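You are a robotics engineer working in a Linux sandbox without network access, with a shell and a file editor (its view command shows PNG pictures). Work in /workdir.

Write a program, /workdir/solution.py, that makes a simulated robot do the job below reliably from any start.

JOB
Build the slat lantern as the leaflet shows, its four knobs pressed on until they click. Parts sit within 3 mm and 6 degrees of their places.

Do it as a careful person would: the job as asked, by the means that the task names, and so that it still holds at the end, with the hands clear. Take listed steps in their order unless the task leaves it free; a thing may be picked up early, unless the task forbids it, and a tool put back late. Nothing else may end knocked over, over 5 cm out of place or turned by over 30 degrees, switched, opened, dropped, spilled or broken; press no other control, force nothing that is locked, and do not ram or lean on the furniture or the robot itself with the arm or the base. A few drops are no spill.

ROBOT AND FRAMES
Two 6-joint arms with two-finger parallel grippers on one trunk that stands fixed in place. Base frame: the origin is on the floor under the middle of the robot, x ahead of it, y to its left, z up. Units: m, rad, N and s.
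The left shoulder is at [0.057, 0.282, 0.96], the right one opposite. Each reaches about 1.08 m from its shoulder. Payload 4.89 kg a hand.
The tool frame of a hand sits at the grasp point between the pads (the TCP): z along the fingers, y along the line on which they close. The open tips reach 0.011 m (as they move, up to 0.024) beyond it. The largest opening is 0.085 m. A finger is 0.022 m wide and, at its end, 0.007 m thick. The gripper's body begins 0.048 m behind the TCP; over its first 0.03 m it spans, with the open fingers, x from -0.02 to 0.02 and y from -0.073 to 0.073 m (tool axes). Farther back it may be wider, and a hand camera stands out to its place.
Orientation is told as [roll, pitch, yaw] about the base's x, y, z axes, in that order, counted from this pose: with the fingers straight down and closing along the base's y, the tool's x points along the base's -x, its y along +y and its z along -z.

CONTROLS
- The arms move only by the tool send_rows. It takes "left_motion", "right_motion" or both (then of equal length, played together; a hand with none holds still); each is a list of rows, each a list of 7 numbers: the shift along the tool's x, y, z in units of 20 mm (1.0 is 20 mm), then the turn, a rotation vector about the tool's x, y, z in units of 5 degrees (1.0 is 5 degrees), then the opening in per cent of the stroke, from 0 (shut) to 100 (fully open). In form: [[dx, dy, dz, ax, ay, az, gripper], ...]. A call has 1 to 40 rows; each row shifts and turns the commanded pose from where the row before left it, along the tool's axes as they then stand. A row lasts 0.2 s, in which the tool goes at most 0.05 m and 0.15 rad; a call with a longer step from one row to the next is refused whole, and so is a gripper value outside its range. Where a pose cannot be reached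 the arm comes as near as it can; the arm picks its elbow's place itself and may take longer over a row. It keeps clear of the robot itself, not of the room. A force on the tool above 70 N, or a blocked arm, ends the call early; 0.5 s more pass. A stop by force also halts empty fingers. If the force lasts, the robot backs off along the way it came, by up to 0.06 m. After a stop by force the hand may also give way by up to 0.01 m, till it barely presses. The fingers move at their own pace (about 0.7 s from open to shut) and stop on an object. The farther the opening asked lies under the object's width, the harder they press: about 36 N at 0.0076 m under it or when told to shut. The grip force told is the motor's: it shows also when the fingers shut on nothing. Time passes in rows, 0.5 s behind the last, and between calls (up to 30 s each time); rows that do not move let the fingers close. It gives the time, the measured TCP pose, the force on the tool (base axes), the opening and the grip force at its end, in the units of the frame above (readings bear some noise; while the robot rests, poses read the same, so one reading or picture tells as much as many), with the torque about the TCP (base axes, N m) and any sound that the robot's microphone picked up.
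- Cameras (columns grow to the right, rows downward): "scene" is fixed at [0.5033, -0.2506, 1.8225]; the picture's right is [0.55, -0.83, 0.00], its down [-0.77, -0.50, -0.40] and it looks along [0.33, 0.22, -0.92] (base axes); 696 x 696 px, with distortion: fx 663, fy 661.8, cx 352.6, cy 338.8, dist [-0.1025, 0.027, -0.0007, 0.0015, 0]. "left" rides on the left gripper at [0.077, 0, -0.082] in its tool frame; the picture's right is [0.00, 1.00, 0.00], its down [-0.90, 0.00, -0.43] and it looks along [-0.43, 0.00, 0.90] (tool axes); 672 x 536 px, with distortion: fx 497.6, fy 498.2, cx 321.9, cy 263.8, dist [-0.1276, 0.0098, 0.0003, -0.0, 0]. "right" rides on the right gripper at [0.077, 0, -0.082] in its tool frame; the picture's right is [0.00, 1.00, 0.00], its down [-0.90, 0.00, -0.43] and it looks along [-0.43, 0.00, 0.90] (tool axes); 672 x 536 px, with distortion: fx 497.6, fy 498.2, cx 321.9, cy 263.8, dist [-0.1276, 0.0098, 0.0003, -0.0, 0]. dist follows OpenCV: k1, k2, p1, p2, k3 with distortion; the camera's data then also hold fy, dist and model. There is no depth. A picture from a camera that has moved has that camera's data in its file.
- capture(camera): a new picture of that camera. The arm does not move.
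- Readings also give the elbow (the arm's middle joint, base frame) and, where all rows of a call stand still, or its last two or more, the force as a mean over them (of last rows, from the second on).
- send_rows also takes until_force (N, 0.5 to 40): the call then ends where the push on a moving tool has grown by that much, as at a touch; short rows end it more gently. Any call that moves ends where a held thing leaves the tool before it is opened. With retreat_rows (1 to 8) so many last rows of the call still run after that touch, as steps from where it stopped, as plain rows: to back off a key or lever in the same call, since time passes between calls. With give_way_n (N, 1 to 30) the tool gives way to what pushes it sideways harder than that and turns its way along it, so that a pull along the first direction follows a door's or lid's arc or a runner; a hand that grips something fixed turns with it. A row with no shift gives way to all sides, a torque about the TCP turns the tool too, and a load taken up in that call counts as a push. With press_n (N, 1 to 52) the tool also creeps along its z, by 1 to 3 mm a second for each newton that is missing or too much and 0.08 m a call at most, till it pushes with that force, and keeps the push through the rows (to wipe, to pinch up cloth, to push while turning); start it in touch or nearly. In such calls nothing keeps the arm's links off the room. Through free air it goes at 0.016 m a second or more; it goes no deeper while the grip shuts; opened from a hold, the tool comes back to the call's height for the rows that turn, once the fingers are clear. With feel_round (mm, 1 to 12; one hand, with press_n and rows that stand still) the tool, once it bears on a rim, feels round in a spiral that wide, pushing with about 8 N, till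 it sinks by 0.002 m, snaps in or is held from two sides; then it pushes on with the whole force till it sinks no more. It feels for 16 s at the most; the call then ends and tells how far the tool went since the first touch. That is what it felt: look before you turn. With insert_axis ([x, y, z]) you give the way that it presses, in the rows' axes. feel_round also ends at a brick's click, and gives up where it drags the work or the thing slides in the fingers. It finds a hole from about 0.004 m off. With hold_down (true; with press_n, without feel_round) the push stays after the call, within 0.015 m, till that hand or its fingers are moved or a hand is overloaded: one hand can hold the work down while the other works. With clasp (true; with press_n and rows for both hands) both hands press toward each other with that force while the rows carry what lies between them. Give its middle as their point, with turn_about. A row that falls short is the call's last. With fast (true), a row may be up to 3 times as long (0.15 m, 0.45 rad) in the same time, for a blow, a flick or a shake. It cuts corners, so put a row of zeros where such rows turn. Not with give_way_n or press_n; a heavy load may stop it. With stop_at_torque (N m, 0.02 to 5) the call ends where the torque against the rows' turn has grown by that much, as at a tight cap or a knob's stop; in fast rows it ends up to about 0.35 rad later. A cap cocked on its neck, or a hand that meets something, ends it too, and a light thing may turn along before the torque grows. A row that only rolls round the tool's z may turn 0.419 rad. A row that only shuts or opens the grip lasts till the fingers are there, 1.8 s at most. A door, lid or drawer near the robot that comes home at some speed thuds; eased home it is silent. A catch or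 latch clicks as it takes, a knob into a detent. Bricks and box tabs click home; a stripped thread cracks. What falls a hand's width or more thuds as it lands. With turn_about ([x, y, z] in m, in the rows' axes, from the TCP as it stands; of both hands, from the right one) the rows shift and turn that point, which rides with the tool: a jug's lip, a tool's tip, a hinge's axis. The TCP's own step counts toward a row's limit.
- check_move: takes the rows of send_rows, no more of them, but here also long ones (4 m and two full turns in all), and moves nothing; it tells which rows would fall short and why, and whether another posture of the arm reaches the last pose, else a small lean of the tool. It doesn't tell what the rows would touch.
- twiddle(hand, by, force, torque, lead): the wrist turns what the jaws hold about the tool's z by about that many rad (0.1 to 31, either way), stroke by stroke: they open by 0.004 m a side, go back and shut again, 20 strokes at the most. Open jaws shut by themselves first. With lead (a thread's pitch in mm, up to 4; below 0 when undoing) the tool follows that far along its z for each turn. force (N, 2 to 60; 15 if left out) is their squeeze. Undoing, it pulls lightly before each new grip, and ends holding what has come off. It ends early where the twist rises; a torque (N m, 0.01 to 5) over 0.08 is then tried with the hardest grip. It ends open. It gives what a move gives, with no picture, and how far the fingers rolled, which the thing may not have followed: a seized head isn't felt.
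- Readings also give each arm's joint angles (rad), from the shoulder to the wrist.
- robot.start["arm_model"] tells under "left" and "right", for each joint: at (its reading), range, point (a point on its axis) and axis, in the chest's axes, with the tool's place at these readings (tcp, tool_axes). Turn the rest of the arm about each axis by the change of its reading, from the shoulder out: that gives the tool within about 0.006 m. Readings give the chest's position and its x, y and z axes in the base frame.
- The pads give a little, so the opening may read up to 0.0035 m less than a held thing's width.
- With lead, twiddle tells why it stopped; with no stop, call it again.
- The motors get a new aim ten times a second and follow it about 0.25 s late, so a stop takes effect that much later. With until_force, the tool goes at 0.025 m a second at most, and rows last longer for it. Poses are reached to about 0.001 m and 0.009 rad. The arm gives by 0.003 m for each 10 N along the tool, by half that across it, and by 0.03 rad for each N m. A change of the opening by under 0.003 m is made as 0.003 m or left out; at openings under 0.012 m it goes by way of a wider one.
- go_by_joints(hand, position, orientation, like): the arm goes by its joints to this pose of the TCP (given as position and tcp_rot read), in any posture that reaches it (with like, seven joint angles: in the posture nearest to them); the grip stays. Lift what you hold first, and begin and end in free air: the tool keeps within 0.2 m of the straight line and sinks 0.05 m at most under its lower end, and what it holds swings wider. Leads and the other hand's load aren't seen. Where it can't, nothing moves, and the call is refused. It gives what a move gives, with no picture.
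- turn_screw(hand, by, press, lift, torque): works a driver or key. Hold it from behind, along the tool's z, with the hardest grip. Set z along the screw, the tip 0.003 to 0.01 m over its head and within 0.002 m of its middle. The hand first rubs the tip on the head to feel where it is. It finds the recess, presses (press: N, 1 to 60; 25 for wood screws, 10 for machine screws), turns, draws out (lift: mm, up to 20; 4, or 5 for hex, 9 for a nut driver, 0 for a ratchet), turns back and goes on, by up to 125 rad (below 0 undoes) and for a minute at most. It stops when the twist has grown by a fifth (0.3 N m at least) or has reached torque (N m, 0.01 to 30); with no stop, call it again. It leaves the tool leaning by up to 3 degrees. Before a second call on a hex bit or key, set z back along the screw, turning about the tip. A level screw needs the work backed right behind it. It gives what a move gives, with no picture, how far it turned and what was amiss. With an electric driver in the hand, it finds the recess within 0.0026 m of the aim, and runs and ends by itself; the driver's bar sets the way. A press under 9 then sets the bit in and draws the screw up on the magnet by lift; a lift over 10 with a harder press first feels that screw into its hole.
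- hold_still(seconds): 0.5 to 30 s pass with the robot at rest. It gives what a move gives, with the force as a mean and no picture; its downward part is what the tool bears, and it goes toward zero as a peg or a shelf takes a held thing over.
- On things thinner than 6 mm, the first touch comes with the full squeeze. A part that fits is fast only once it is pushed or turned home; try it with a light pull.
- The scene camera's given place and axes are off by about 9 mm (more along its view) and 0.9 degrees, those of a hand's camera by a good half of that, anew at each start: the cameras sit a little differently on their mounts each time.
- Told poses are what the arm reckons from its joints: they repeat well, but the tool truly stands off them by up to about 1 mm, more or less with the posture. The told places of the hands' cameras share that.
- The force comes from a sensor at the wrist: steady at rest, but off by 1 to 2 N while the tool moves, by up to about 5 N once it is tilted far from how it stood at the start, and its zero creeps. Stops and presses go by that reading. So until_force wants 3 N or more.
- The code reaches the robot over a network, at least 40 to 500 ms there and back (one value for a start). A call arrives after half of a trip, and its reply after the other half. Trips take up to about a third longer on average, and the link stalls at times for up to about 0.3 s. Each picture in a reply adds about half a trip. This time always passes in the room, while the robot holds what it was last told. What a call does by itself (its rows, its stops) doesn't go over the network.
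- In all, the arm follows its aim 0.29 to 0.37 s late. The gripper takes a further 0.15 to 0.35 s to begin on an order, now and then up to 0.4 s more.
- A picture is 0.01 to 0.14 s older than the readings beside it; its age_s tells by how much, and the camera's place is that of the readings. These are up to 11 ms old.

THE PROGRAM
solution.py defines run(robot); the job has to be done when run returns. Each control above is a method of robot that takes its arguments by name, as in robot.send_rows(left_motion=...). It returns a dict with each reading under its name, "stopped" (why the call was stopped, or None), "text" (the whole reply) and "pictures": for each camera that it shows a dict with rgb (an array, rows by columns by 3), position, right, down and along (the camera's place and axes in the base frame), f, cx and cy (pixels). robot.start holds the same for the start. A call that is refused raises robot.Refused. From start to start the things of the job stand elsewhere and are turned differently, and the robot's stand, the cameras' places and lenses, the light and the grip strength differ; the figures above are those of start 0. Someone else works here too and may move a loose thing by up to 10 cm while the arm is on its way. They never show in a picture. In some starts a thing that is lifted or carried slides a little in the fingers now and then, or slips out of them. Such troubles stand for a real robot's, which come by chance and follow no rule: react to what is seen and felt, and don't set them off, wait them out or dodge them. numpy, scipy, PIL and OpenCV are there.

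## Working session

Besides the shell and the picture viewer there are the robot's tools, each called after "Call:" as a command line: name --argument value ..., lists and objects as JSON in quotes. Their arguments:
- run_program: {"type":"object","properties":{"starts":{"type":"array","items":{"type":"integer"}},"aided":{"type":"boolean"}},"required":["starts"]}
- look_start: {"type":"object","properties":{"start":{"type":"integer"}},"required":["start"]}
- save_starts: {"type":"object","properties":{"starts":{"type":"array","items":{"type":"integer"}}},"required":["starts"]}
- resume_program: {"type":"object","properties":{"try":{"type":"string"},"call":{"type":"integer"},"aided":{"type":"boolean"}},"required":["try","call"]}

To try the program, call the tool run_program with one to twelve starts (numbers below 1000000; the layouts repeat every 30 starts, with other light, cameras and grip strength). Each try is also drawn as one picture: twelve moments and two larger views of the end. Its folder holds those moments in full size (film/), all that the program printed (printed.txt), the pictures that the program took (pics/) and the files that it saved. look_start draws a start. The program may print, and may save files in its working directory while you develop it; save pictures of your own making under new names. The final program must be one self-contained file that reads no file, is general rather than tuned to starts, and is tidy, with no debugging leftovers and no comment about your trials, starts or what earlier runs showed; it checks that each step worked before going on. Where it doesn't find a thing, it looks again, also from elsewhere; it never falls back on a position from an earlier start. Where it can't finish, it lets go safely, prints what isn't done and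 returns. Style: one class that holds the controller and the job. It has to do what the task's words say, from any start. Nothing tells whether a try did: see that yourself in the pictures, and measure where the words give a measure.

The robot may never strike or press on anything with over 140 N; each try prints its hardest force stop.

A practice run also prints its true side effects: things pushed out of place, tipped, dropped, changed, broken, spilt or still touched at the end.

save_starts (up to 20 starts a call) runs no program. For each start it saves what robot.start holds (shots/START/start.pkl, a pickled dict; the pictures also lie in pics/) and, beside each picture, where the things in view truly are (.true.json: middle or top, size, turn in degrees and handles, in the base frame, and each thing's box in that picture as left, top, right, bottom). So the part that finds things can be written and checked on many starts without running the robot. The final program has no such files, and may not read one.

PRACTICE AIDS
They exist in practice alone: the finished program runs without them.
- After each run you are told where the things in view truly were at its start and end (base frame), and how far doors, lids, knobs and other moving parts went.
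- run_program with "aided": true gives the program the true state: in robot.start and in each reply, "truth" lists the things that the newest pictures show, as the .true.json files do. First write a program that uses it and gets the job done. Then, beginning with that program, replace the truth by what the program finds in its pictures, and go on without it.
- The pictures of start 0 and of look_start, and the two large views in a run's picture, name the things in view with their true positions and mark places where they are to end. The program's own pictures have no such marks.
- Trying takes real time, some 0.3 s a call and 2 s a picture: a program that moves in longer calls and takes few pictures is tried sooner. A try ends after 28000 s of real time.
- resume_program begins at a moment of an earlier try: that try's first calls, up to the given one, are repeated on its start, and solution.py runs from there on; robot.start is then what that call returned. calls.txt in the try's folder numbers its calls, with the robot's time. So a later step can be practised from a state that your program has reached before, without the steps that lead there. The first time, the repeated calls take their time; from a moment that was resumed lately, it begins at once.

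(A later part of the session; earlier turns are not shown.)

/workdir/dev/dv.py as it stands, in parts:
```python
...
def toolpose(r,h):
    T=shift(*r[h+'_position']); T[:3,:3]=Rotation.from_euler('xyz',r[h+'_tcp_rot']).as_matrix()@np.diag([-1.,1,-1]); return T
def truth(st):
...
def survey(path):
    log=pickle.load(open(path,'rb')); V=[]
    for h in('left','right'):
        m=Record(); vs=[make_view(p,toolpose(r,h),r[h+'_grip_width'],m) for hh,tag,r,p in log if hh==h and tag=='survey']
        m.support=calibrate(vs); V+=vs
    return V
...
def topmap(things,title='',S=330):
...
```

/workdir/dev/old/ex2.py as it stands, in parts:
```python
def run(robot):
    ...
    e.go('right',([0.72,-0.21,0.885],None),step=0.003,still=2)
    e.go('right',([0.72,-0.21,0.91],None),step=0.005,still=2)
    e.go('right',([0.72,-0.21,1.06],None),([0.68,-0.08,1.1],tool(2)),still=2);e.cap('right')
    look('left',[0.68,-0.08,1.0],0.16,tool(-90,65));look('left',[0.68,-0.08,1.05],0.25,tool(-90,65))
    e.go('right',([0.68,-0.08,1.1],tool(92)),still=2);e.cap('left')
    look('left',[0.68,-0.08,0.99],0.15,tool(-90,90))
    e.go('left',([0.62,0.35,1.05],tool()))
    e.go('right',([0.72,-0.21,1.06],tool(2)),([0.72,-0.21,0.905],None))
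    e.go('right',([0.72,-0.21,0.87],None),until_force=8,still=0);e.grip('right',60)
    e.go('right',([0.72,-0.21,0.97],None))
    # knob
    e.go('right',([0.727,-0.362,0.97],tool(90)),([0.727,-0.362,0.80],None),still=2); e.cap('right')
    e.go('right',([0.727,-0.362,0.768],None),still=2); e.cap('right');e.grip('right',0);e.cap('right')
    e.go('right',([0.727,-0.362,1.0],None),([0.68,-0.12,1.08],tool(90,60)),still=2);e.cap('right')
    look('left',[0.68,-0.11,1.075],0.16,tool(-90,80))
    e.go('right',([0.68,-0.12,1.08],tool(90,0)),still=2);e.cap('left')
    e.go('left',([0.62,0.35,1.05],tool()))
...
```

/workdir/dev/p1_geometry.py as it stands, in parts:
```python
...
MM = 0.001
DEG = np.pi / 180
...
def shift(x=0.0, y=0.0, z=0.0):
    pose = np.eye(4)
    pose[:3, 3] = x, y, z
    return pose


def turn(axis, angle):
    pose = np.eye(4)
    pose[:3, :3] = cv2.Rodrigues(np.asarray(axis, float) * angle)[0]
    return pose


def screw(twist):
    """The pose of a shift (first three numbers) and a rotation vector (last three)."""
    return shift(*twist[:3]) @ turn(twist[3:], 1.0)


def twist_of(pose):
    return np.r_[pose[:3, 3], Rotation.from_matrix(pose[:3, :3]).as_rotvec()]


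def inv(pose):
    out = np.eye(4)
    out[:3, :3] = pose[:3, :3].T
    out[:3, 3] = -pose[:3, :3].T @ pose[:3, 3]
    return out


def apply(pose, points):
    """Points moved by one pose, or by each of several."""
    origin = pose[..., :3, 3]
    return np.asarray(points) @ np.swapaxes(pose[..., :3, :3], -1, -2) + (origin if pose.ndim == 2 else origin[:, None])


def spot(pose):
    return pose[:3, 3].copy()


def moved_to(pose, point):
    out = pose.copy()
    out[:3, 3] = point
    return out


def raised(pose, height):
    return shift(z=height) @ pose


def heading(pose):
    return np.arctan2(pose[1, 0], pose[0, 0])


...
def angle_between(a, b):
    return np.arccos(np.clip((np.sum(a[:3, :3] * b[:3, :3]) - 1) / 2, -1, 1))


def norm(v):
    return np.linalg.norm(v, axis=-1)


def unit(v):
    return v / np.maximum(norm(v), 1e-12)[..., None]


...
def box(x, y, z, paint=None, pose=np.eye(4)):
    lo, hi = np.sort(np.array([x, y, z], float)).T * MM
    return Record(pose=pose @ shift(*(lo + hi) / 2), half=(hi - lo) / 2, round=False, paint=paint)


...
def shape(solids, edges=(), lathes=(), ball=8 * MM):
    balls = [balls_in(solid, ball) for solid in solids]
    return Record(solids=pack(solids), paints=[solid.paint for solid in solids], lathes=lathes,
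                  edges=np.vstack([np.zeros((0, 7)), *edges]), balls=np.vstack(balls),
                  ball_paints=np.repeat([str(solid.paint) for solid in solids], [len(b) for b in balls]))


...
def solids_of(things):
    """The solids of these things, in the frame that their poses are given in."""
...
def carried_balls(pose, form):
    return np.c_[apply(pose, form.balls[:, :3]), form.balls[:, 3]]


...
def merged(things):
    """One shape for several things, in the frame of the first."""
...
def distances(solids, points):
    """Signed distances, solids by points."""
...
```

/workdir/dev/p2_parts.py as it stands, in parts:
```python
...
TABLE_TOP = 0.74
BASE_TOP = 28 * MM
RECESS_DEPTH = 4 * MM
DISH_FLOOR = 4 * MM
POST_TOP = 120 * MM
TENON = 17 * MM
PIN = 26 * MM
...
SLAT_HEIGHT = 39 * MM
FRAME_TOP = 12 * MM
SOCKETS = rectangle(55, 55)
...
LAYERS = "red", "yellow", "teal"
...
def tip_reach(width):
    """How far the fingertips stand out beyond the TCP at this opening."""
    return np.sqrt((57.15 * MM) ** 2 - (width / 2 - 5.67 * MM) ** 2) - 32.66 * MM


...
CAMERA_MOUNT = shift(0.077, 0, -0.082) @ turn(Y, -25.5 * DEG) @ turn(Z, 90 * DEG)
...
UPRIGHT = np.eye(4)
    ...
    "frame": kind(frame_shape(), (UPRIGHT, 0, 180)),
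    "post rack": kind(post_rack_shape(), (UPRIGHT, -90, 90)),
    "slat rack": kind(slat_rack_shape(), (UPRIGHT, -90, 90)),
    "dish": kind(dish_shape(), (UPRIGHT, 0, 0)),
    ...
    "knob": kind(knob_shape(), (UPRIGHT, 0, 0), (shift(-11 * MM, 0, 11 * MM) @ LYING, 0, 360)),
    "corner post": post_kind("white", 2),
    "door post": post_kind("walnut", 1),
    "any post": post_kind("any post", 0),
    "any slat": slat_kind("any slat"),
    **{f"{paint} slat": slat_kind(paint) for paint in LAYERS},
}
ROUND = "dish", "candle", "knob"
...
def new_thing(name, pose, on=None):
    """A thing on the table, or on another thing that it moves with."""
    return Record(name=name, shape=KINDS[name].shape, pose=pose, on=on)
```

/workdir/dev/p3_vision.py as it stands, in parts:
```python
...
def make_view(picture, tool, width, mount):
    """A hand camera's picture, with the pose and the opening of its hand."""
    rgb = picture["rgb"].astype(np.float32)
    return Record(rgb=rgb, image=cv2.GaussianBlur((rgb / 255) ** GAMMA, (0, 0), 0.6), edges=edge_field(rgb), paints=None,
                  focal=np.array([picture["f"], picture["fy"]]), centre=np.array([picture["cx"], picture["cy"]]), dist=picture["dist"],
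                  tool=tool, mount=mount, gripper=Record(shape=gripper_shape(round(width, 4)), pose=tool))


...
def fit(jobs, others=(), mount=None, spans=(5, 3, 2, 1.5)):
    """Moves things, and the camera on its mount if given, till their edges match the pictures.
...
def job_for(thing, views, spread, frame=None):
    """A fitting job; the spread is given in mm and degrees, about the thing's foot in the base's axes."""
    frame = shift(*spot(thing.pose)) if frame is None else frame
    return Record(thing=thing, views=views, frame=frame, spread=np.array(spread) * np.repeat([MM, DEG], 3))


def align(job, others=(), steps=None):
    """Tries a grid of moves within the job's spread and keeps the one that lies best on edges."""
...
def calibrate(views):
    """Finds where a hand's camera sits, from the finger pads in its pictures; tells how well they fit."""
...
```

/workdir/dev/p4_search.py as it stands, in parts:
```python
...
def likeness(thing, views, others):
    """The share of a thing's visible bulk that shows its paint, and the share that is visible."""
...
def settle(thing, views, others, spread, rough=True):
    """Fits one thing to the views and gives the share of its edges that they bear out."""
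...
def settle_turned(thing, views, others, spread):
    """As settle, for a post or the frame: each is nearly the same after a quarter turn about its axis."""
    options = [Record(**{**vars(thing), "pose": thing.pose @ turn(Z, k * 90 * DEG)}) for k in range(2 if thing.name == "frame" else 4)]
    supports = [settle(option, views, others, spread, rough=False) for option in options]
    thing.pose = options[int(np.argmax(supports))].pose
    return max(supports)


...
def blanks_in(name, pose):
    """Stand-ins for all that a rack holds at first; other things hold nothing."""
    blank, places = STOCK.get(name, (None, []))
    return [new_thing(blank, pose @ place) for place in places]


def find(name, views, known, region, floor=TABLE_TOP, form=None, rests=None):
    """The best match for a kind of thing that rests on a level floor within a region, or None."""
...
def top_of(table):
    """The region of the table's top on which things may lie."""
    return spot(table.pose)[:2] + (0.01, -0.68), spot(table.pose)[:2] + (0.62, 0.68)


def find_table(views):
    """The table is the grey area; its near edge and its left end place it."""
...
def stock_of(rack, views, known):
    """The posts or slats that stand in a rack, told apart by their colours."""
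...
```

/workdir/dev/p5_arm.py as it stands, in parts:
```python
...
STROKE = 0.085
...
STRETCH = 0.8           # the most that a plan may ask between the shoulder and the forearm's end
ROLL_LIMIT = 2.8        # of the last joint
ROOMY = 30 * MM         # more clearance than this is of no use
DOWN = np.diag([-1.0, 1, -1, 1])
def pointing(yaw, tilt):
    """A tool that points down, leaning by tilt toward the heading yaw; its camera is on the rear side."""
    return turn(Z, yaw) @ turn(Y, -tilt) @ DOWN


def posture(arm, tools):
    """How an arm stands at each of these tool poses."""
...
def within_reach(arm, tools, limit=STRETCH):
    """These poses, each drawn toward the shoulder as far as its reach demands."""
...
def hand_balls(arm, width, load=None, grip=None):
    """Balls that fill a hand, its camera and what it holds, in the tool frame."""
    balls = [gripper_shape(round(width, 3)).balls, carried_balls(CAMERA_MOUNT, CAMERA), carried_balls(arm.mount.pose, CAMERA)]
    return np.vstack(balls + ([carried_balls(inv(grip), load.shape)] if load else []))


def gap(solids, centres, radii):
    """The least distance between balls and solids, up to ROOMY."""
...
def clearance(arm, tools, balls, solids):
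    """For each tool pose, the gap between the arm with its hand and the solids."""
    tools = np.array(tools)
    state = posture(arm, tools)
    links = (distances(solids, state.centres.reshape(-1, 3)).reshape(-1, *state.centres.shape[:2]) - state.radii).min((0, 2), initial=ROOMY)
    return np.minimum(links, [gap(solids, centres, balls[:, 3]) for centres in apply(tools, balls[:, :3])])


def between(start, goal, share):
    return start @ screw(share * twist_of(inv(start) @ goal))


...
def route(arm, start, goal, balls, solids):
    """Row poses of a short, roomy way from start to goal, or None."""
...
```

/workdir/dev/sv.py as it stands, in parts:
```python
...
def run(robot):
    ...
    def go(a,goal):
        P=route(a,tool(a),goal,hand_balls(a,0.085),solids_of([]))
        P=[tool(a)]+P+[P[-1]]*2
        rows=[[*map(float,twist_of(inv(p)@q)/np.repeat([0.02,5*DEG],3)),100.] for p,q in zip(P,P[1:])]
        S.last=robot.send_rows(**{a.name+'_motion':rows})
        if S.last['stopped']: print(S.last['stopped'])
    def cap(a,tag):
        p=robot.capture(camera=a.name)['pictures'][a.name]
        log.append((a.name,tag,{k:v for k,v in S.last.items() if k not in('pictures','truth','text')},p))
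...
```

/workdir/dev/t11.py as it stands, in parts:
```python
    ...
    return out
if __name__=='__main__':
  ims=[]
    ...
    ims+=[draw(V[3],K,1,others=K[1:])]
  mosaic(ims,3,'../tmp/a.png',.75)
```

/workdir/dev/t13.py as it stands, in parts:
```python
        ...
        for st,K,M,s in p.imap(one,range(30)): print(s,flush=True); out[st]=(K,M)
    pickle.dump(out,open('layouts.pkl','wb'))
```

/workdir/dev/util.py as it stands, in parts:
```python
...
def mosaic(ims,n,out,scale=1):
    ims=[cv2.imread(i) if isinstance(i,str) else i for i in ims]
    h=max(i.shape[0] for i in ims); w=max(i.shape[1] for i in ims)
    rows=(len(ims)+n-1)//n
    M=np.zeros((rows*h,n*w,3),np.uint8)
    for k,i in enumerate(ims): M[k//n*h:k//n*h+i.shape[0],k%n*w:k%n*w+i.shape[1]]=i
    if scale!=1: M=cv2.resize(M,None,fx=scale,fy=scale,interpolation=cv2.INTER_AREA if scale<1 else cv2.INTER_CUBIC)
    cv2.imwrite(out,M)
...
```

View /workdir/tmp/a.png

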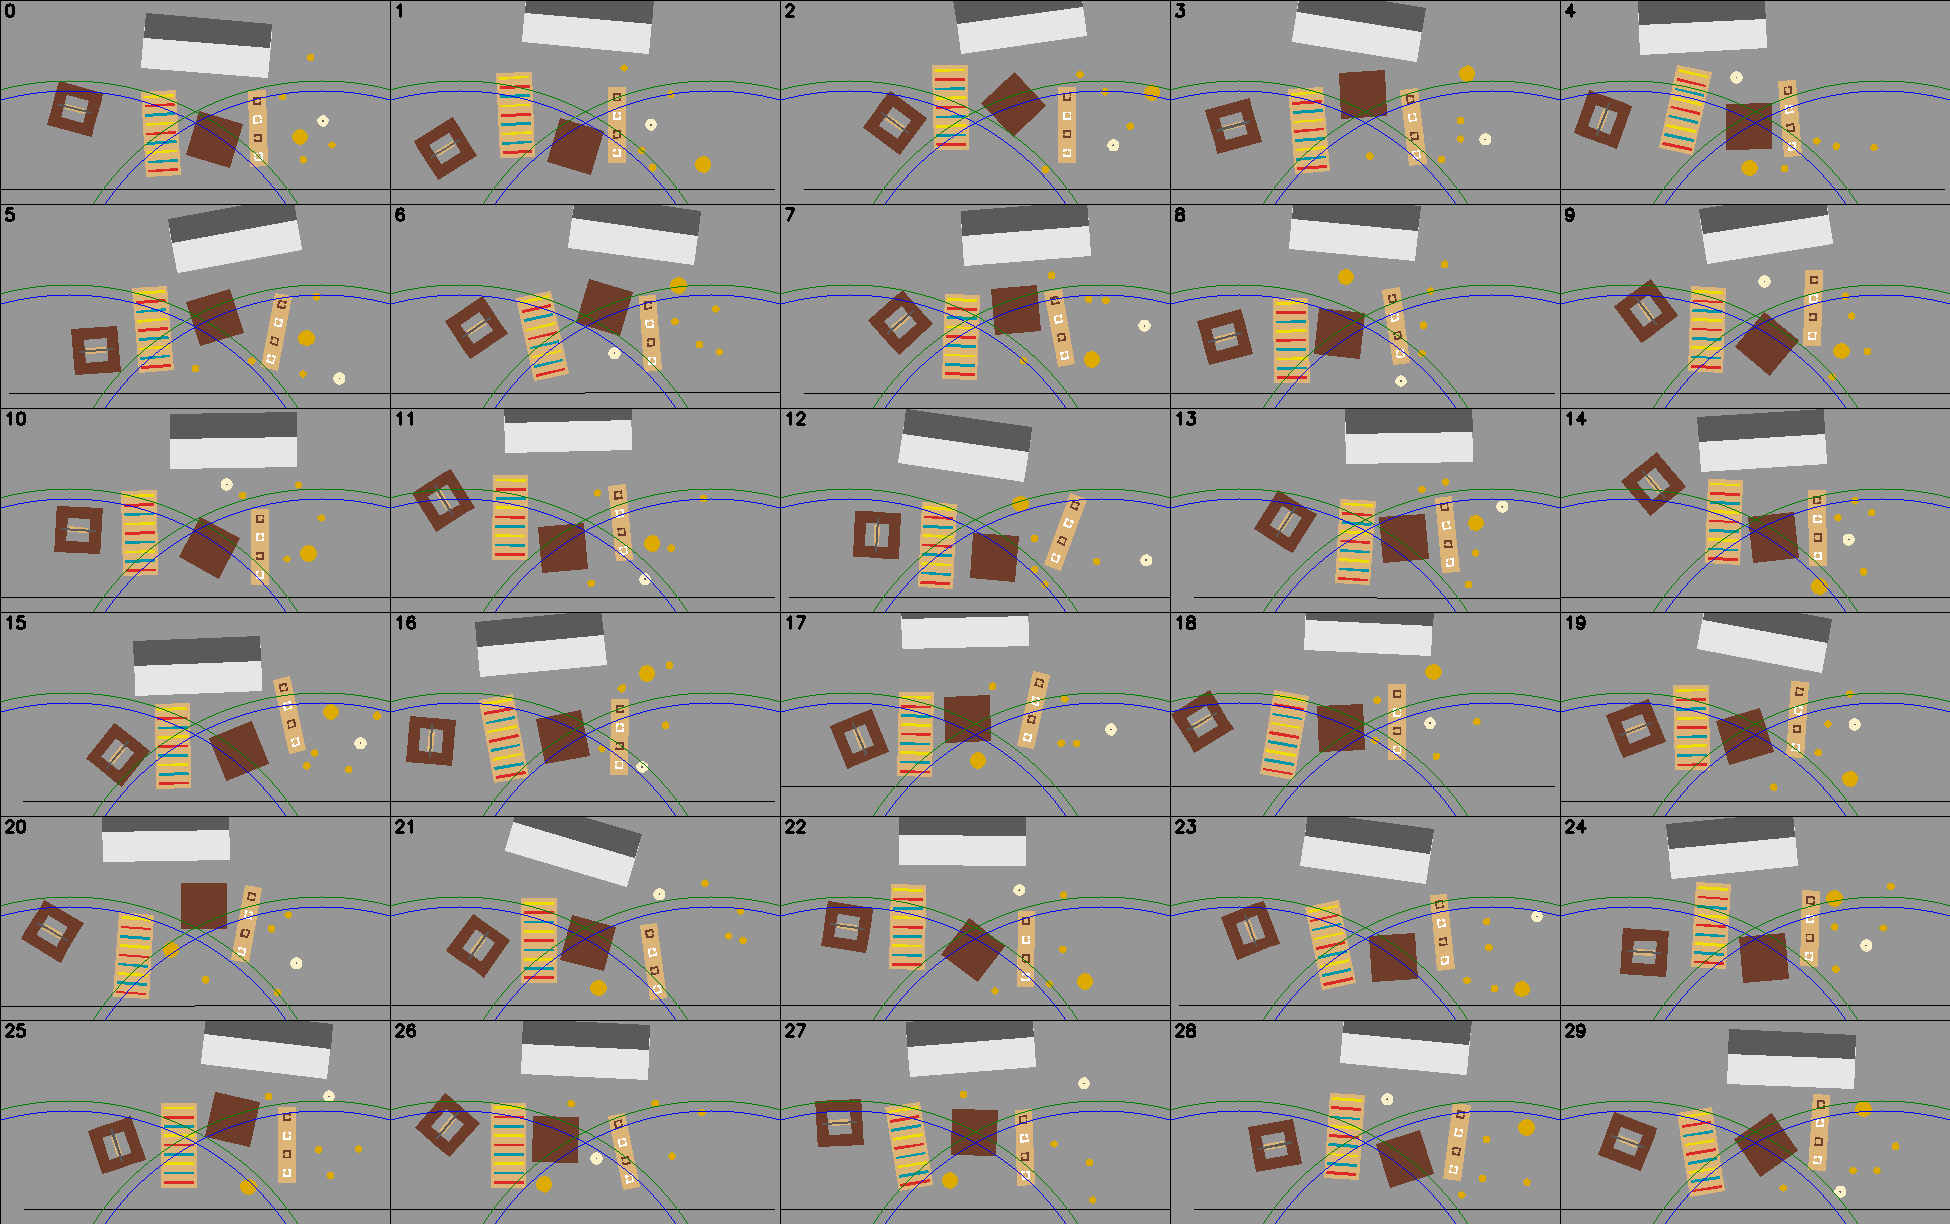

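```bash
cd /workdir/dev && cat >> p5_arm.py <<'EOF'


# ---------------------------------------------------------------- grips

HOVER = 12 * MM         # of a carried part over the mouth of its seat
BACK_OFF = 70 * MM      # of an empty hand from its grip


def pinch(width, opening, height, tilt, yaw=0, along=0, depth=8):
    """A grip whose fingertips end at this height over the part's origin (mm and degrees)."""
    pads = shift(along * MM, 0, (height + depth * (np.cos(tilt * DEG) + np.sin(tilt * DEG))) * MM)
    pose = turn(Z, yaw * DEG) @ pads @ pointing(0, tilt * DEG) @ shift(z=depth * MM - tip_reach(width * MM))
    return Record(pose=pose, width=width * MM, opening=opening * MM, cost=tilt / 40)


TILTS = 0, 10, 20, 30, 40
GRIPS = {
    "base": [pinch(0, 0, 25, tilt, depth=5) for tilt in TILTS],
    "dish": [pinch(52, 70, 7, tilt) for tilt in TILTS],
    "candle": [pinch(38, 58, 42, tilt) for tilt in TILTS],
    "knob": [pinch(22, 38, 4, tilt) for tilt in TILTS],
    "frame": [pinch(16, 40, 35, tilt) for tilt in TILTS],
    "post": [pinch(24, 40, 85, tilt, yaw) for tilt in TILTS for yaw in (0, 90, 180, 270)],
    "slat": [pinch(6, 18, 22, tilt, along=-8) for tilt in TILTS[:3]],
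}


def family(thing):
    return thing.name.split()[-1]


def same_poses(part, pose):
    """The poses in which a part can be gripped just as in this one."""
    count = {"post": 1, "slat": 2, "frame": 2}.get(family(part), 24)
    return np.array([pose @ turn(Z, k * 2 * np.pi / count) for k in range(count)])


def strain(arm, tools):
    """How awkward each tool pose is for an arm; infinite if it is out of reach."""
    state = posture(arm, tools)
    cost = 20 * np.maximum(state.stretch - 0.76, 0) + 0.1 * np.abs(state.roll)
    return np.where((state.stretch > STRETCH) | (np.abs(state.roll) > ROLL_LIMIT), np.inf, cost)


def easiest(arm, part, grip, poses, lift, floor, solids, limit=np.inf):
    """Of these poses of a part, the one where an arm best takes or leaves it: (cost, index) or None.

    The open hand comes and goes along its fingers; the loaded one moves straight up or down by lift.
    """
    tools = poses @ grip.pose
    costs = np.maximum(strain(arm, tools), strain(arm, raised(tools, lift)))
    empty, shut = hand_balls(arm, grip.opening), hand_balls(arm, grip.width)
    best = None
    for index in np.argsort(costs):
        tool = tools[index]
        if costs[index] >= limit:
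            break
        if min(clearance(arm, [tool], balls, floor)[0] for balls in (empty, shut)) < 1.5 * MM:
            continue
        way_in = within_reach(arm, [tool @ shift(z=-share * BACK_OFF) for share in (0, 0.25, 0.5, 1)])
        room = clearance(arm, way_in, empty, solids).min()
        if room > 2.5 * MM:
            room = min(room, *clearance(arm, [raised(tool, share * lift) for share in (0, 0.33, 0.67, 1)], shut, solids))
        cost = costs[index] + 2 * max(0, 1 - room / (14 * MM)) ** 2
        if room > 2.5 * MM and cost < limit:
            best, limit = (cost, index), cost
    return best
EOF
cat > p6_job.py <<'EOF'


# ---------------------------------------------------------------- the controller and the job

ROW_UNITS = np.repeat([20 * MM, 5 * DEG], 3)
TOUCH = 5.0             # N


def seat(title, pose, depth, on=None, guides=(), fall=0.0):
    """A place for a part: pose() tells it, the part goes in by depth, and the guides border it."""
    return Record(title=title, pose=pose, depth=depth, on=on, guides=guides, fall=fall)


class LanternBuilder:
    """Finds the parts, makes room, and puts the lantern together. Troubles are raised as RuntimeError."""

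    def __init__(self, robot):
        self.robot = robot
        self.left, self.right = self.arms = [
            Record(name=name, side=side, shoulder=np.array([0.06, 0.42 * side, 0.96]), rest=shift(0.54, 0.36 * side, 1.12) @ DOWN,
                   mount=Record(pose=CAMERA_MOUNT), opening=STROKE, load=None, grip=None)
            for name, side in (("left", 1), ("right", -1))]
        self.table = self.base = None
        self.things = []
        self.read(robot.start)

    # ------------------------------------------------------------ what is known

    def named(self, name):
        return [thing for thing in self.things if thing.name == name]

    def without(self, *left_out):
        return [thing for thing in self.things if not any(thing is other for other in left_out)]

    def group_of(self, thing):
        """What a thing stands on, or the thing itself, followed by all that moves with it."""
        root = thing.on or thing
        return [root, *[other for other in self.things if other.on is root]]

    def obstacles(self, *left_out):
        return solids_of([*self.without(*left_out), *filter(None, [self.table])])

    # ------------------------------------------------------------ moving

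    def read(self, reply):
        self.reply = reply
        for arm in self.arms:
            arm.tool = shift(*reply[f"{arm.name}_position"]) @ screw(np.r_[0, 0, 0, Rotation.from_euler("xyz", reply[f"{arm.name}_tcp_rot"]).as_rotvec()]) @ DOWN
            arm.width = reply[f"{arm.name}_grip_width"]
            if arm.load:
                arm.load.pose = arm.tool @ inv(arm.grip)

    def send(self, arm, tools, **options):
        """Plays one row for each tool pose. Tells whether a touch ended them."""
        poses = [arm.tool, *tools]
        rows = [[*map(float, twist_of(inv(a) @ b) / ROW_UNITS), float(100 * arm.opening / STROKE)] for a, b in zip(poses, poses[1:])]
        for first in range(0, len(rows), 40):
            self.read(self.robot.send_rows(**{f"{arm.name}_motion": rows[first:first + 40]}, **options))
            stopped = self.reply["stopped"]
            if arm.load and arm.width < 0.5 * GRIPS[family(arm.load)][0].width:
                part, arm.load = arm.load, None
                raise RuntimeError(f"the {part.name} has left the fingers")
            if stopped and "until_force" in options:
                return True
            if stopped:
                raise RuntimeError(f"the {arm.name} arm {stopped}")
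        return False

    def glide(self, arm, goal, step=0.012, force=None):
        """Goes straight to a pose, or till the push grows by force. Tells whether it did grow."""
        count = 1 + int(max(norm(spot(goal) - spot(arm.tool)) / step, angle_between(goal, arm.tool) / 0.05))
        tools = [between(arm.tool, goal, k / count) for k in range(1, count + 1)]
        tools = within_reach(arm, tools + [goal], STRETCH + 0.008)
        return self.send(arm, tools, **({"until_force": force} if force else {}))

    def steer(self, arm, goal, point):
        """Brings the tool to a pose close by, till this point of the tool's frame is just in its place."""
        for _ in range(3):
            if norm(apply(goal, point) - apply(arm.tool, point)) < 0.2 * MM and angle_between(goal, arm.tool) < 0.25 * DEG:
                break
            self.glide(arm, goal, 0.005)

    def travel(self, arm, goal):
        """Goes round all that is known to a pose, with the other arm out of the way."""
        other = self.left if arm is self.right else self.right
        if goal is not arm.rest and norm(spot(other.tool) - spot(other.rest)) > 0.02:
            self.travel(other, other.rest)
        widths = {arm.width} if arm.load else {round(arm.width, 2), round(arm.opening, 2)}
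        balls = np.vstack([hand_balls(arm, width, arm.load, arm.grip) for width in widths])
        tools = route(arm, arm.tool, goal, balls, self.obstacles(arm.load))
        if tools is None:
            raise RuntimeError(f"the {arm.name} arm has no free way")
        self.send(arm, tools + [goal] * 2)
        if norm(spot(arm.tool) - spot(goal)) > 0.015:
            raise RuntimeError(f"the {arm.name} arm fell short")

    def set_opening(self, arm, opening):
        arm.opening = opening
        self.send(arm, [arm.tool])

    def back_off(self, arm):
        self.glide(arm, arm.tool @ shift(z=-BACK_OFF))

    # ------------------------------------------------------------ looking

    def look(self, arm):
        return make_view(self.robot.capture(camera=arm.name)["pictures"][arm.name], arm.tool, arm.width, arm.mount)

    def peer(self, arm, point, distance, aside=0.0):
        """Looks at a point from about this far beyond the fingers, with the heading turned aside."""
        yaw = np.arctan2(*(point - arm.shoulder)[1::-1]) + aside
        tools = np.array([shift(*point) @ pointing(yaw, tilt * DEG) @ shift(-0.015, 0, -distance - extra)
                          for extra in (0, 0.05, 0.1) for tilt in TILTS])
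        usable = (strain(arm, tools) < 0.8) & (clearance(arm, tools, hand_balls(arm, arm.opening), self.obstacles()) > 0.02)
        self.travel(arm, tools[usable.argmax()] if usable.any() else within_reach(arm, tools[-1:], 0.76)[0])
        return self.look(arm)

    def refit(self, thing, views, others, spread):
        """Moves a thing to where the views show it, if they show it close to where it was thought to be."""
        best, merit = None, 0.5
        for rough in (False, True):
            trial = Record(**vars(thing))
            support = settle(trial, views, others, spread, rough)
            if support > merit and likeness(trial, views, others)[0] > 0.3:
                best, merit = trial.pose, support + 0.05
            if merit > 0.8:
                break
        if best is not None:
            thing.pose = best
        return best is not None

    def refresh(self, thing, views):
        """Fits a thing together with all that it moves with. Tells whether it was seen."""
        group = self.group_of(thing)
        whole = Record(name=group[0].name, shape=merged(group), pose=group[0].pose)
        seen = self.refit(whole, views, self.without(*group), (6, 6, 0.7, 0.1, 0.1, 3))
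        self.shift_group(group, whole.pose)
        return seen

    @staticmethod
    def shift_group(group, pose):
        change = pose @ inv(group[0].pose)
        for thing in group:
            thing.pose = change @ thing.pose

    def refine(self, part, views):
        """Fits one part within the play of its seat."""
        return self.refit(part, views, self.without(part), (1, 1, 0.3, 0.3, 0.3, 2))

    def check_load(self, arm, view):
        """Finds how the part sits in the fingers."""
        part, others = arm.load, self.without(arm.load)
        best, merit = None, 0.45
        for spread in ((1.5, 0.7, 1.5, 1, 1.5, 1), (6, 0.7, 6, 1, 6, 1), (12, 0.7, 16, 1, 20, 1)):
            trial = Record(**vars(part))
            frame = arm.tool @ shift(z=0.01)
            for share in (1, 0.3) if spread[0] > 2 else ():
                align(job_for(trial, [view], np.array(spread) * (1, 0, 1, 0, 1, 0) * share, frame), others)
            job, = fit([job_for(trial, [view], spread, frame)], others)
            if job.support > merit and job.seen > 10:
                best, merit = trial.pose, job.support + 0.06
            if merit > 0.85:
                break
        if best is None:
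            raise RuntimeError(f"the {part.name} can't be made out in the fingers")
        part.pose, arm.grip = best, inv(best) @ arm.tool

    def overview(self, x=0.66, height=1.15):
        """Pictures of the whole table."""
        views = []
        for arm, ys in ((self.left, (0.45, 0.15)), (self.right, (-0.12, -0.38))):
            arm.opening = STROKE
            for y in ys:
                self.travel(arm, shift(x, y, height) @ DOWN)
                views.append(self.look(arm))
        return views

    def survey(self):
        """Finds the cameras on their mounts, the table, and all that stands on it."""
        views = self.overview()
        for arm in self.arms:
            if calibrate([view for view in views if view.mount is arm.mount]) < 0.7:
                raise RuntimeError(f"the {arm.name} camera doesn't show its fingers")
        wanted = ["leaflet", "slat rack", "base", "frame", "post rack", "dish", "candle"] + ["knob"] * 4
        for standpoint in (None, (0.74, 1.08), (0.6, 1.22)):
            views = self.overview(*standpoint) if standpoint else views
            self.table = self.table or find_table(views)
            for name in list(wanted) if self.table else ():
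                thing = find(name, views, self.things, top_of(self.table))
                stock = stock_of(thing, views, self.things) if thing else []
                if thing and len(stock) == len(blanks_in(name, UPRIGHT)):
                    self.things += [thing, *stock]
                    wanted.remove(name)
            if not wanted:
                break
        else:
            raise RuntimeError("not found: " + ", ".join(wanted))
        self.base, = self.named("base")
        self.read_grooves()

    def read_grooves(self):
        """Looks closely at the posts in their rack, to see which way their grooves face."""
        rack, *posts = self.group_of(self.named("post rack")[0])
        self.right.opening = 0.04
        for pair in (posts[:2], posts[2:]):
            view = self.peer(self.right, np.mean([spot(post.pose) for post in pair], 0) + POST_TOP * Z, 0.09)
            if not self.refresh(rack, [view]):
                self.seek(self.right, rack)
                return self.read_grooves()
            for post in pair:
                settle_turned(post, [view], self.without(post), (1, 1, 0.3, 0.3, 0.3, 3))

    def seek(self, arm, thing):
        """Finds a thing again that isn't where it was thought to be, first close by, then anywhere."""
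        group = self.group_of(thing)
        root, known = group[0], self.without(*group)
        place = spot(root.pose)
        rests = [(moved_to(root.pose, (0, 0, 0)), -35, 35)] if len(group) > 1 else None
        print(f"looking for the {root.name}")
        for attempt in range(3):
            arm.opening = STROKE
            if attempt < 2:
                views = [self.peer(arm, np.r_[place[:2], TABLE_TOP], 0.3, aside * DEG) for aside in ((0,), (-40, 40))[attempt]]
                region = np.maximum(place[:2] - 0.2, top_of(self.table)[0]), place[:2] + 0.2
            else:
                views, region = self.overview(), top_of(self.table)
            found = find(root.name, views, known, region, form=merged(group), rests=rests)
            if found:
                return self.shift_group(group, found.pose)
        raise RuntimeError(f"the {root.name} is not to be found")

    # ------------------------------------------------------------ planning

    def surroundings(self, part, support):
        """The solids that a hand may come close to at a part, and all the others."""
        return solids_of(list(filter(None, [self.table, support]))), solids_of(self.without(part, support))

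    def plan(self, part, seats):
        """The easiest way to bring a part to one of these seats, or None."""
        starts = same_poses(part, part.pose)
        ends = np.concatenate([raised(same_poses(part, s.pose()), s.fall) for s in seats])
        here, there = self.surroundings(part, part.on), self.surroundings(part, seats[0].on)
        best, limit = None, np.inf
        for grip, arm in itertools.product(GRIPS[family(part)], self.arms):
            start = easiest(arm, part, grip, starts, self.depth_of(part) + HOVER, *here, limit - grip.cost)
            end = start and easiest(arm, part, grip, ends, self.entry(part, seats[0]) - seats[0].fall, *there, limit - grip.cost - start[0])
            if end:
                limit = grip.cost + start[0] + end[0]
                which, way = divmod(end[1], len(starts))
                best = Record(cost=limit, arm=arm, grip=grip, seat=seats[which], way=same_poses(part, UPRIGHT)[way],
                              start=inv(part.pose) @ starts[start[1]])
        return best

    @staticmethod
    def depth_of(part):
        """How deep a part sits in what it stands on."""
        return {"post": TENON, "slat": 10 * MM}.get(family(part), 0) if part.on else 0

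    @staticmethod
    def entry(part, place):
        """How high over its seat a part begins to go straight down; a slat begins above the pins."""
        return place.depth + (PIN + 6 * MM if family(part) == "slat" else HOVER)

    def spare_places(self, part, keep_off=()):
        """Seats on the table, free and easy to reach, where a part can wait."""
        lo, hi = top_of(self.table)
        points = np.array(list(itertools.product(np.arange(lo[0] + 0.05, 0.9, 0.02), np.arange(lo[1] + 0.15, hi[1] - 0.1, 0.02), [TABLE_TOP + 0.01])))
        size = norm(part.shape.balls[:, :2]).max()
        room = distances(solids_of([*self.without(part), *keep_off]), points).min(0) - size
        stretch = np.min([posture(arm, np.array([shift(*p) @ DOWN for p in points])).stretch for arm in self.arms], 0)
        cost = 0.5 * norm(points - spot(part.pose)) + 5 * np.maximum(0.08 - room, 0) + 3 * np.maximum(stretch - 0.7, 0)
        cost[room < 0.035] = np.inf
        poses = []
        while len(poses) < 5 and np.isfinite(cost.min()):
            point = points[cost.argmin()]
            poses.append(shift(*point[:2], TABLE_TOP))
            cost[norm(points - point) < 0.05] = np.inf
        return [seat("a spare place", pose.copy, 0) for pose in poses]

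    # ------------------------------------------------------------ taking and placing

    def reach_for(self, arm, thing, grip, start):
        """Brings the open fingers round a thing. Tells whether it was where it was thought to be."""
        arm.opening = grip.opening
        expected = thing.pose
        self.travel(arm, within_reach(arm, [thing.pose @ start @ grip.pose @ shift(z=-BACK_OFF)])[0])
        for stage, distance in enumerate((25 * MM, 0, 0)):
            views = [self.look(arm)]
            if not self.refresh(thing, views) or thing.on and not self.refine(thing, views):
                self.glide(arm, raised(arm.tool, BACK_OFF if stage else 0))
                self.seek(arm, thing)
                return False
            if norm(spot(thing.pose) - spot(expected)) > (4 * MM if stage else 12 * MM):
                self.glide(arm, arm.tool @ shift(z=-BACK_OFF if stage else 0))
                return False
            expected = thing.pose
            goal = thing.pose @ start @ grip.pose @ shift(z=-distance)
            if stage == 0:
                self.glide(arm, goal @ shift(z=-0.02))
            if self.glide(arm, goal, 0.005, force=TOUCH + 2 if stage < 2 else None):
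                self.back_off(arm)
                raise RuntimeError(f"the fingers met something on the way to the {thing.name}")
        return True

    def shut_on(self, arm, part, grip):
        self.set_opening(arm, 0)
        if abs(arm.width - grip.width) > 4 * MM:
            self.set_opening(arm, grip.opening)
            self.back_off(arm)
            raise RuntimeError(f"the fingers missed the {part.name}")

    def take(self, way, part):
        arm = way.arm
        if not self.reach_for(arm, part, way.grip, way.start):
            return False
        self.shut_on(arm, part, way.grip)
        lift = self.depth_of(part) + HOVER
        arm.load, arm.grip, part.on = part, inv(part.pose @ way.start) @ arm.tool, None
        self.glide(arm, raised(arm.tool, lift), 0.006)
        self.check_load(arm, self.look(arm))
        return True

    def aim_at(self, arm, place):
        """Looks at the held part and at its seat."""
        view = self.look(arm)
        self.check_load(arm, view)
        if place.on and self.refresh(place.on, [view]):
            for guide in place.guides:
                self.refine(guide, [view])

    def put(self, way):
        """Carries the held part to its seat, lowers it in and lets go."""
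        arm, place, part = way.arm, way.seat, way.arm.load

        def tool_at(height, offset=(0, 0)):
            return shift(*offset, height) @ place.pose() @ way.way @ arm.grip

        self.travel(arm, tool_at(self.entry(part, place)))
        self.aim_at(arm, place)
        self.steer(arm, tool_at(self.entry(part, place)), spot(inv(arm.grip)))
        self.glide(arm, tool_at(place.depth + 4 * MM), 0.004, TOUCH)
        rings = [(radius * np.cos(a), radius * np.sin(a)) for radius in (0.8 * MM, 1.6 * MM) for a in np.arange(0, 6.2, np.pi / 4)]
        for attempt, offset in enumerate([(0, 0)] * 2 + rings):
            if attempt < 2:
                self.aim_at(arm, place)
            self.steer(arm, tool_at(place.depth + 3 * MM, offset), spot(inv(arm.grip)))
            if self.lower(arm, place, way.grip):
                break
            self.glide(arm, raised(arm.tool, 4 * MM), 0.004)
        else:
            raise RuntimeError(f"the {part.name} won't go into {place.title}")
        arm.load, part.pose, part.on = None, place.pose() @ way.way, place.on
        self.set_opening(arm, way.grip.opening)
        self.back_off(arm)

    def lower(self, arm, place, grip):
        """Lowers the held part from just over its seat's mouth, as far as the hand has room. Tells whether it went in."""
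        def height():
            return arm.load.pose[2, 3] - place.pose()[2, 3]

        end = -3 * MM
        if place.fall:
            ends = np.arange(place.fall, end, -2 * MM)
            free = clearance(arm, [raised(arm.tool, e - height()) for e in ends], hand_balls(arm, grip.opening), self.obstacles(arm.load)) > 3.5 * MM
            end = ends[max(0, free.cumprod().sum() - 1)]
        for level, step in ((place.depth - 4 * MM, 0.002), (max(end, 4 * MM), 0.005), (end, 0.002)):
            if height() - level > MM and self.glide(arm, raised(arm.tool, level - height()), step, TOUCH):
                break
        return height() < max(end, 0) + 2.2 * MM

    def carry(self, part, seats):
        """One go at bringing a part to one of these seats. Tells whether it got there."""
        way = self.plan(part, seats)
        if way is None:
            self.bring_nearer(part)
        elif self.take(way, part):
            self.put(way)
            return self.sits(way.arm, part, way.seat)
        return False

    def sits(self, arm, part, place):
        """Looks whether a part that was just put down is in its seat."""
        if not place.on:
            return self.refresh(part, [self.look(arm)])
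        top = max(apply(thing.pose, thing.shape.balls[:, :3])[:, 2].max() for thing in self.group_of(part))
        views = [self.peer(arm, np.r_[spot(place.on.pose)[:2], top - 0.02], 0.1)]
        self.refresh(part, views)
        expected = part.pose
        seen = self.refit(part, views, self.without(part), (1.5, 1.5, 2, 1, 1, 2))
        if not seen or norm(spot(part.pose) - spot(expected)) > 2.5 * MM:
            raise RuntimeError(f"the {part.name} is not seen in {place.title}")
        for thing in self.group_of(part):
            if family(thing) == "post":
                self.refine(thing, views)
        return True

    def bring(self, part, seats):
        """Brings a part to one of the seats that seats() gives, in several goes if need be."""
        for _ in range(6):
            if self.carry(part, seats()):
                return
        raise RuntimeError(f"the {part.name} could not be placed")

    # ------------------------------------------------------------ making room

    def set_aside(self, part, keep_off=()):
        places = self.spare_places(part, keep_off)
        if not places or not self.plan(part, places):
            raise RuntimeError(f"the {part.name} is out of reach")
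        self.bring(part, lambda: self.spare_places(part, keep_off))

    def bring_nearer(self, part):
        """Makes a part easier to get at: draws its rack nearer, or puts it down at a better place."""
        if not part.on:
            return self.set_aside(part)
        rack, *stock = self.group_of(part)
        arm = self.left if rack.name == "slat rack" else self.right
        tools = np.array([raised(thing.pose @ GRIPS[family(thing)][0].pose, 0.03) for thing in stock])
        offset = self.best_offset(rack, lambda offset: posture(arm, shift(*offset) @ tools).stretch.max())
        if norm(offset) < 0.005:
            raise RuntimeError(f"the {part.name} is out of reach")
        self.slide(rack, offset)
        self.drawn = [(rack, offset)] + self.drawn

    def best_offset(self, root, stretch):
        """The shortest free slide of a base or rack that keeps stretch(offset) easy."""
        group = self.group_of(root)
        solids = solids_of([thing for thing in self.without(*group) if thing.name not in ROUND])
        balls = carried_balls(root.pose, root.shape)
        rim = apply(inv(self.table.pose), balls[:, :3])[:, 0] - balls[:, 3]
        offsets = np.array(list(itertools.product(np.arange(-0.25, 0.001, 0.01), np.arange(-0.12, 0.121, 0.01), [0])))
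        offsets = offsets[offsets[:, 0] + rim.min() > min(rim.min(), 0.005) - 1e-4]
        costs = np.array([norm(offset) + 10 * max(0, stretch(offset) - 0.775) for offset in offsets])
        least = min(gap(solids, balls[:, :3], balls[:, 3]) - MM, 8 * MM)
        best, limit = np.zeros(3), np.inf
        for cost, offset in sorted(zip(costs, offsets), key=lambda entry: entry[0]):
            if cost >= limit:
                break
            gaps = [gap(solids, balls[:, :3] + share * offset, balls[:, 3]) for share in (1, 0.75, 0.5, 0.25)]
            cost += 2 * (ROOMY - gaps[0])
            if min(gaps) > least and cost < limit:
                best, limit = offset, cost
        return best

    def slide(self, root, offset, keep_off=()):
        """Slides the base with the fingertips in its recess, or a rack by a part that stands in it."""
        goal = spot(root.pose) + offset
        swept = [Record(shape=root.shape, pose=shift(*share * offset) @ root.pose) for share in np.linspace(0, 1, 6)]
        for thing in self.without():
            if thing.name in ROUND and not thing.on and gap(solids_of(swept), *np.split(carried_balls(thing.pose, thing.shape), [3], 1)[:1], thing.shape.balls[:, 3]) < 12 * MM:
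                self.set_aside(thing, [*swept, *keep_off])
        for _ in range(4):
            offset = (goal - spot(root.pose)) * (1, 1, 0)
            if norm(offset) < 0.012:
                return
            handle, way = self.handle_for(root, offset)
            arm = way.arm
            if not self.reach_for(arm, handle, way.grip, way.start):
                continue
            offset = (goal - spot(root.pose)) * (1, 1, 0)
            if handle is root:
                self.glide(arm, raised(arm.tool, -4 * MM), 0.001, TOUCH)
                self.glide(arm, raised(arm.tool, 0.5 * MM))
                play = unit(offset) * 16 * MM
            else:
                self.shut_on(arm, handle, way.grip)
                play = unit(offset) * MM
            before = spot(arm.tool)
            self.glide(arm, shift(*offset + play) @ arm.tool, 0.005, force=25)
            self.shift_group(self.group_of(root), shift(*(spot(arm.tool) - before - play) * (1, 1, 0)) @ root.pose)
            self.glide(arm, shift(*-play / 2) @ arm.tool, 0.005)
            self.set_opening(arm, way.grip.opening)
            self.back_off(arm)
            if not self.refresh(root, [self.peer(arm, spot(handle.pose), 0.2)]):
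                self.seek(arm, root)

    def handle_for(self, root, offset):
        """What to hold for a slide, and how."""
        group = self.group_of(root)
        best, limit = None, np.inf
        for handle in group[1:] or group:
            floor = solids_of([self.table])
            solids = solids_of(self.without(handle, root))
            poses = same_poses(handle, handle.pose)
            for grip, arm in itertools.product(GRIPS[family(handle)], self.arms):
                ends = shift(*offset * 1.1) @ poses @ grip.pose
                fits = np.isfinite(strain(arm, ends))
                fits[fits] = clearance(arm, ends[fits], hand_balls(arm, grip.opening), self.obstacles(*group)) > 8 * MM if fits.any() else []
                start = fits.any() and easiest(arm, handle, grip, poses[fits], 0, floor, solids, limit - grip.cost)
                if start:
                    limit = grip.cost + start[0]
                    best = handle, Record(arm=arm, grip=grip, start=inv(handle.pose) @ poses[fits][start[1]])
        if best is None:
            raise RuntimeError(f"the {root.name} is out of reach")
        return best

    def make_room(self):
        """Slides the base to where both arms reach over it, and fetches the knobs that the lantern would hide."""
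        corners = np.array([self.base.pose @ shift(*corner * MM, 0.18) @ DOWN for corner in SOCKETS])
        sides = np.array([self.base.pose @ turn(Z, k * 90 * DEG) @ shift(55 * MM, 0, 0.22) @ DOWN for k in range(4)])
        offset = self.best_offset(self.base, lambda offset: max(posture(self.right, shift(*offset) @ corners).stretch.max(),
                                                                posture(self.left, shift(*offset) @ sides).stretch.max()))
        lantern = Record(name="lantern", shape=shape([box((-75, 75), (-75, 75), (0, 210))], ball=0.04), pose=shift(*offset) @ self.base.pose, on=None)
        self.slide(self.base, offset, [lantern])
        lantern.pose = self.base.pose
        for knob in self.named("knob"):
            self.things.append(lantern)
            places = self.spare_places(knob)
            way = places and self.plan(knob, places)
            self.things.pop()
            if not way or way.cost > 2:
                self.set_aside(knob, [lantern])

    # ------------------------------------------------------------ the steps of the leaflet

    def post_seats(self, quarter=0):
        """The sockets: back left, back right, front left, front right. The door is on the base's -x side."""
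        def socket(title, x, y, yaw):
            place = turn(Z, quarter * 90 * DEG) @ shift(x * MM, y * MM, BASE_TOP) @ turn(Z, yaw * DEG)
            return seat(f"the {title} socket", lambda: self.base.pose @ place, TENON, self.base)

        return [socket("back left", 55, 55, 180), socket("back right", 55, -55, 90),
                socket("front left", -55, 55, 0), socket("front right", -55, -55, 0)]

    def choose_door(self):
        """Chooses the door's side and each post's socket so that all are easy to reach; gives the posts by socket."""
        pairs = [sorted(self.named(name), key=lambda post: post.pose[0, 3]) for name in ("corner post", "door post")]
        choices = []
        for quarter in range(4):
            seats = self.post_seats(quarter)
            total, order = 0.2 * -np.cos(heading(self.base.pose) + quarter * 90 * DEG), []
            for pair, sockets in zip(pairs, (seats[:2], seats[2:])):
                costs = np.array([[getattr(self.plan(post, [socket]), "cost", 10) for post in pair] for socket in sockets])
                crossed = np.trace(costs[::-1]) < np.trace(costs)
                total += min(np.trace(costs), np.trace(costs[::-1]))
                order += pair[::-1] if crossed else pair
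            choices.append((total, quarter, order))
        _, quarter, posts = min(choices)
        self.base.pose = self.base.pose @ turn(Z, quarter * 90 * DEG)
        return posts

    def slat_seat(self, title, posts, layer):
        def pose():
            mouths = []
            for post, other in (posts, posts[::-1]):
                toward = np.round(unit(apply(inv(post.pose), spot(other.pose))))
                mouths.append(apply(post.pose, toward * 9 * MM + POST_TOP * Z))
            middle, along = np.mean(mouths, 0), mouths[1] - mouths[0]
            return shift(*middle[:2], self.base.pose[2, 3] + BASE_TOP + layer * SLAT_HEIGHT) @ turn(Z, np.arctan2(along[1], along[0]))

        return seat(f"the {title} grooves", pose, POST_TOP - layer * SLAT_HEIGHT, self.base, posts, fall=0.024 if layer == 0 else 0)

    def install(self, part, place):
        if part.on and len(self.group_of(part)) == 2:
            self.put_back(part.on)
        self.bring(part, lambda: [place])
        print(f"{part.name}: in {place.title}")

    def put_back(self, rack):
        """Slides a rack back by as much as it was drawn, while one part is left in it to hold."""
        offset = sum((offset for drawn, offset in self.drawn if drawn is rack), np.zeros(3))
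        self.drawn = [entry for entry in self.drawn if entry[0] is not rack]
        self.slide(rack, -offset)

    def press(self, knob):
        """Presses a knob with the shut fingers till it clicks."""
        grip = pinch(0, 0, 24, 0)
        poses = same_poses(knob, knob.pose)
        ways = [(easiest(arm, knob, grip, poses, HOVER, *self.surroundings(knob, None)), arm) for arm in self.arms]
        (_, index), arm = min((way for way in ways if way[0]), key=lambda way: way[0][0])
        start = inv(knob.pose) @ poses[index]
        arm.opening = 0
        self.travel(arm, raised(knob.pose @ start @ grip.pose, 0.03))
        views = [self.look(arm)]
        self.refresh(knob, views)
        self.refit(knob, views, self.without(knob), (1, 1, 4, 0.5, 0.5, 0))
        self.steer(arm, raised(knob.pose @ start @ grip.pose, 0.014), np.zeros(3))
        self.glide(arm, raised(arm.tool, -0.02), 0.002, TOUCH)
        for force in (15, 30, 50):
            self.send(arm, [arm.tool] * 6, press_n=force)
        self.back_off(arm)

    def build(self):
        self.drawn = []
        self.survey()
        self.make_room()
        base, dish, candle, frame = (self.named(name)[0] for name in ("base", "dish", "candle", "frame"))
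        self.install(dish, seat("the recess", lambda: raised(base.pose, BASE_TOP - RECESS_DEPTH), RECESS_DEPTH, base))
        self.install(candle, seat("the dish", lambda: moved_to(base.pose, spot(dish.pose) + DISH_FLOOR * Z), 16 * MM, base, [dish]))
        posts = self.choose_door()
        for post, socket in sorted(zip(posts, self.post_seats()), key=lambda pair: (pair[0].name, pair[0].pose[0, 3])):
            self.install(post, socket)
        for layer, paint in enumerate(LAYERS):
            slats = sorted(self.named(f"{paint} slat"), key=lambda slat: -slat.pose[0, 3])
            for slat, title, (a, b) in zip(slats, ("left", "back", "right"), ((2, 0), (0, 1), (3, 1))):
                self.install(slat, self.slat_seat(title, (posts[a], posts[b]), layer))
        self.install(frame, seat("its place over the pins", lambda: base.pose @ shift(z=BASE_TOP + POST_TOP) @ turn(Z, 90 * DEG), PIN, base))
        for knob, hole in zip(self.named("knob"), SOCKETS):
            self.install(knob, seat("its place on a pin", lambda: frame.pose @ shift(*hole * MM, FRAME_TOP), PIN - FRAME_TOP, base, [frame]))
            self.press(knob)
        for arm in self.arms:
            self.travel(arm, arm.rest)


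def run(robot):
    LanternBuilder(robot).build()
EOF
cat > mock.py <<'EOF'
from dv import *
import traceback,io,contextlib
LY=pickle.load(open('layouts.pkl','rb'))
class Mock(LanternBuilder):
    def __init__(s,st):
        s.st=st; s.rows=0; s.log=[]; s.minc=1
        r={}
        for h,y in(('left',.36),('right',-.36)): r.update({h+'_position':[.54,y,1.12],h+'_tcp_rot':[0,0,0],h+'_grip_width':.085})
        LanternBuilder.__init__(s,Record(start=r))
        for a,m in zip(s.arms,LY[st][1]): a.mount.pose=m
    def survey(s):
        K=[new_thing(*k) for k in LY[s.st][0]]; s.table=K[0]; s.things=K[1:]; s.base,=s.named('base')
        for f in('post','slat'):
            for t in K:
                if family(t)==f: t.on=s.named(f+' rack')[0]
        P=sorted([t for t in K if family(t)=='post'],key=lambda t:t.pose[0,3])
        for p,a in zip(P,(0,90,-90,-90)): p.pose=moved_to(p.on.pose@turn(Z,a*DEG),spot(p.pose))
    def send(s,arm,tools,**o):
        T=np.array(tools); s.rows+=len(T)+4
        P=[arm.tool,*T]
        for a,b in zip(P,P[1:]): assert norm(spot(a)-spot(b))<0.0499 and angle_between(a,b)<0.1499,(norm(spot(a)-spot(b)),angle_between(a,b))
        st=posture(arm,T); assert st.stretch.max()<0.8085 and abs(st.roll).max()<2.95,(st.stretch.max(),st.roll)
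        arm.tool=T[-1]
        arm.width=arm.opening if not arm.load else GRIPS[family(arm.load)][0].width
        if arm.load: arm.load.pose=arm.tool@inv(arm.grip)
        return False
    def shut_on(s,arm,part,grip): arm.opening=0; arm.width=grip.width
    def look(s,arm): s.rows+=1
    def refit(s,*a): return True
    def check_load(s,*a): pass
    def take(s,way,part):
        s.log.append('%s%s%d%s'%(part.name[0]+family(part)[0],way.arm.name[0].upper(),way.grip.cost*40,'(%.1f)'%way.cost if way.cost>2.2 else '')+('*' if way.seat.on is None else '')); return LanternBuilder.take(s,way,part)
    def slide(s,root,offset,*a):
        if norm(offset)>0.012: s.log.append('[%s %d %d]'%(root.name[:4],*offset[:2]*1e3))
        return LanternBuilder.slide(s,root,offset,*a)
def one(st):
    m=Mock(st); t0=time.time(); err=''
    try:
        with contextlib.redirect_stdout(io.StringIO()): m.build()
    except Exception as e:
        err='FAIL '+repr(e)+str([f.name for f in traceback.extract_tb(e.__traceback__)][2:])
    short=[l for l in m.log if not(l[-2:] in('L0','R0'))]
    return '%d: %ds cpu %ds %s %s'%(st,m.rows*.2,time.time()-t0,' '.join(short),err),topmap([m.table]+m.things,str(st),300)
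if __name__=='__main__':
    from multiprocessing import Pool
    ims=[]
    with Pool(2) as p:
        for s,im in p.imap(one,[int(a) for a in sys.argv[1:]] or range(30)): print(s,flush=True); ims.append(im)
    mosaic(ims,5,'../tmp/a.png')
EOF
export OMP_NUM_THREADS=1 OPENBLAS_NUM_THREADS=1; time python mock.py 0 2
```

```text
0: 372s cpu 6s [base -69 9] dpR10 ysL10 FAIL RuntimeError('the yellow slat is out of reach')['install', 'bring', 'carry', 'bring_nearer']
2: 260s cpu 5s [base -169 49] ddR10 dpR10 [slat -9 9] FAIL RuntimeError('the red slat is out of reach')['install', 'bring', 'carry', 'bring_nearer']
real	0m6.761s
user	0m8.002s
sys	0m0.345s
```

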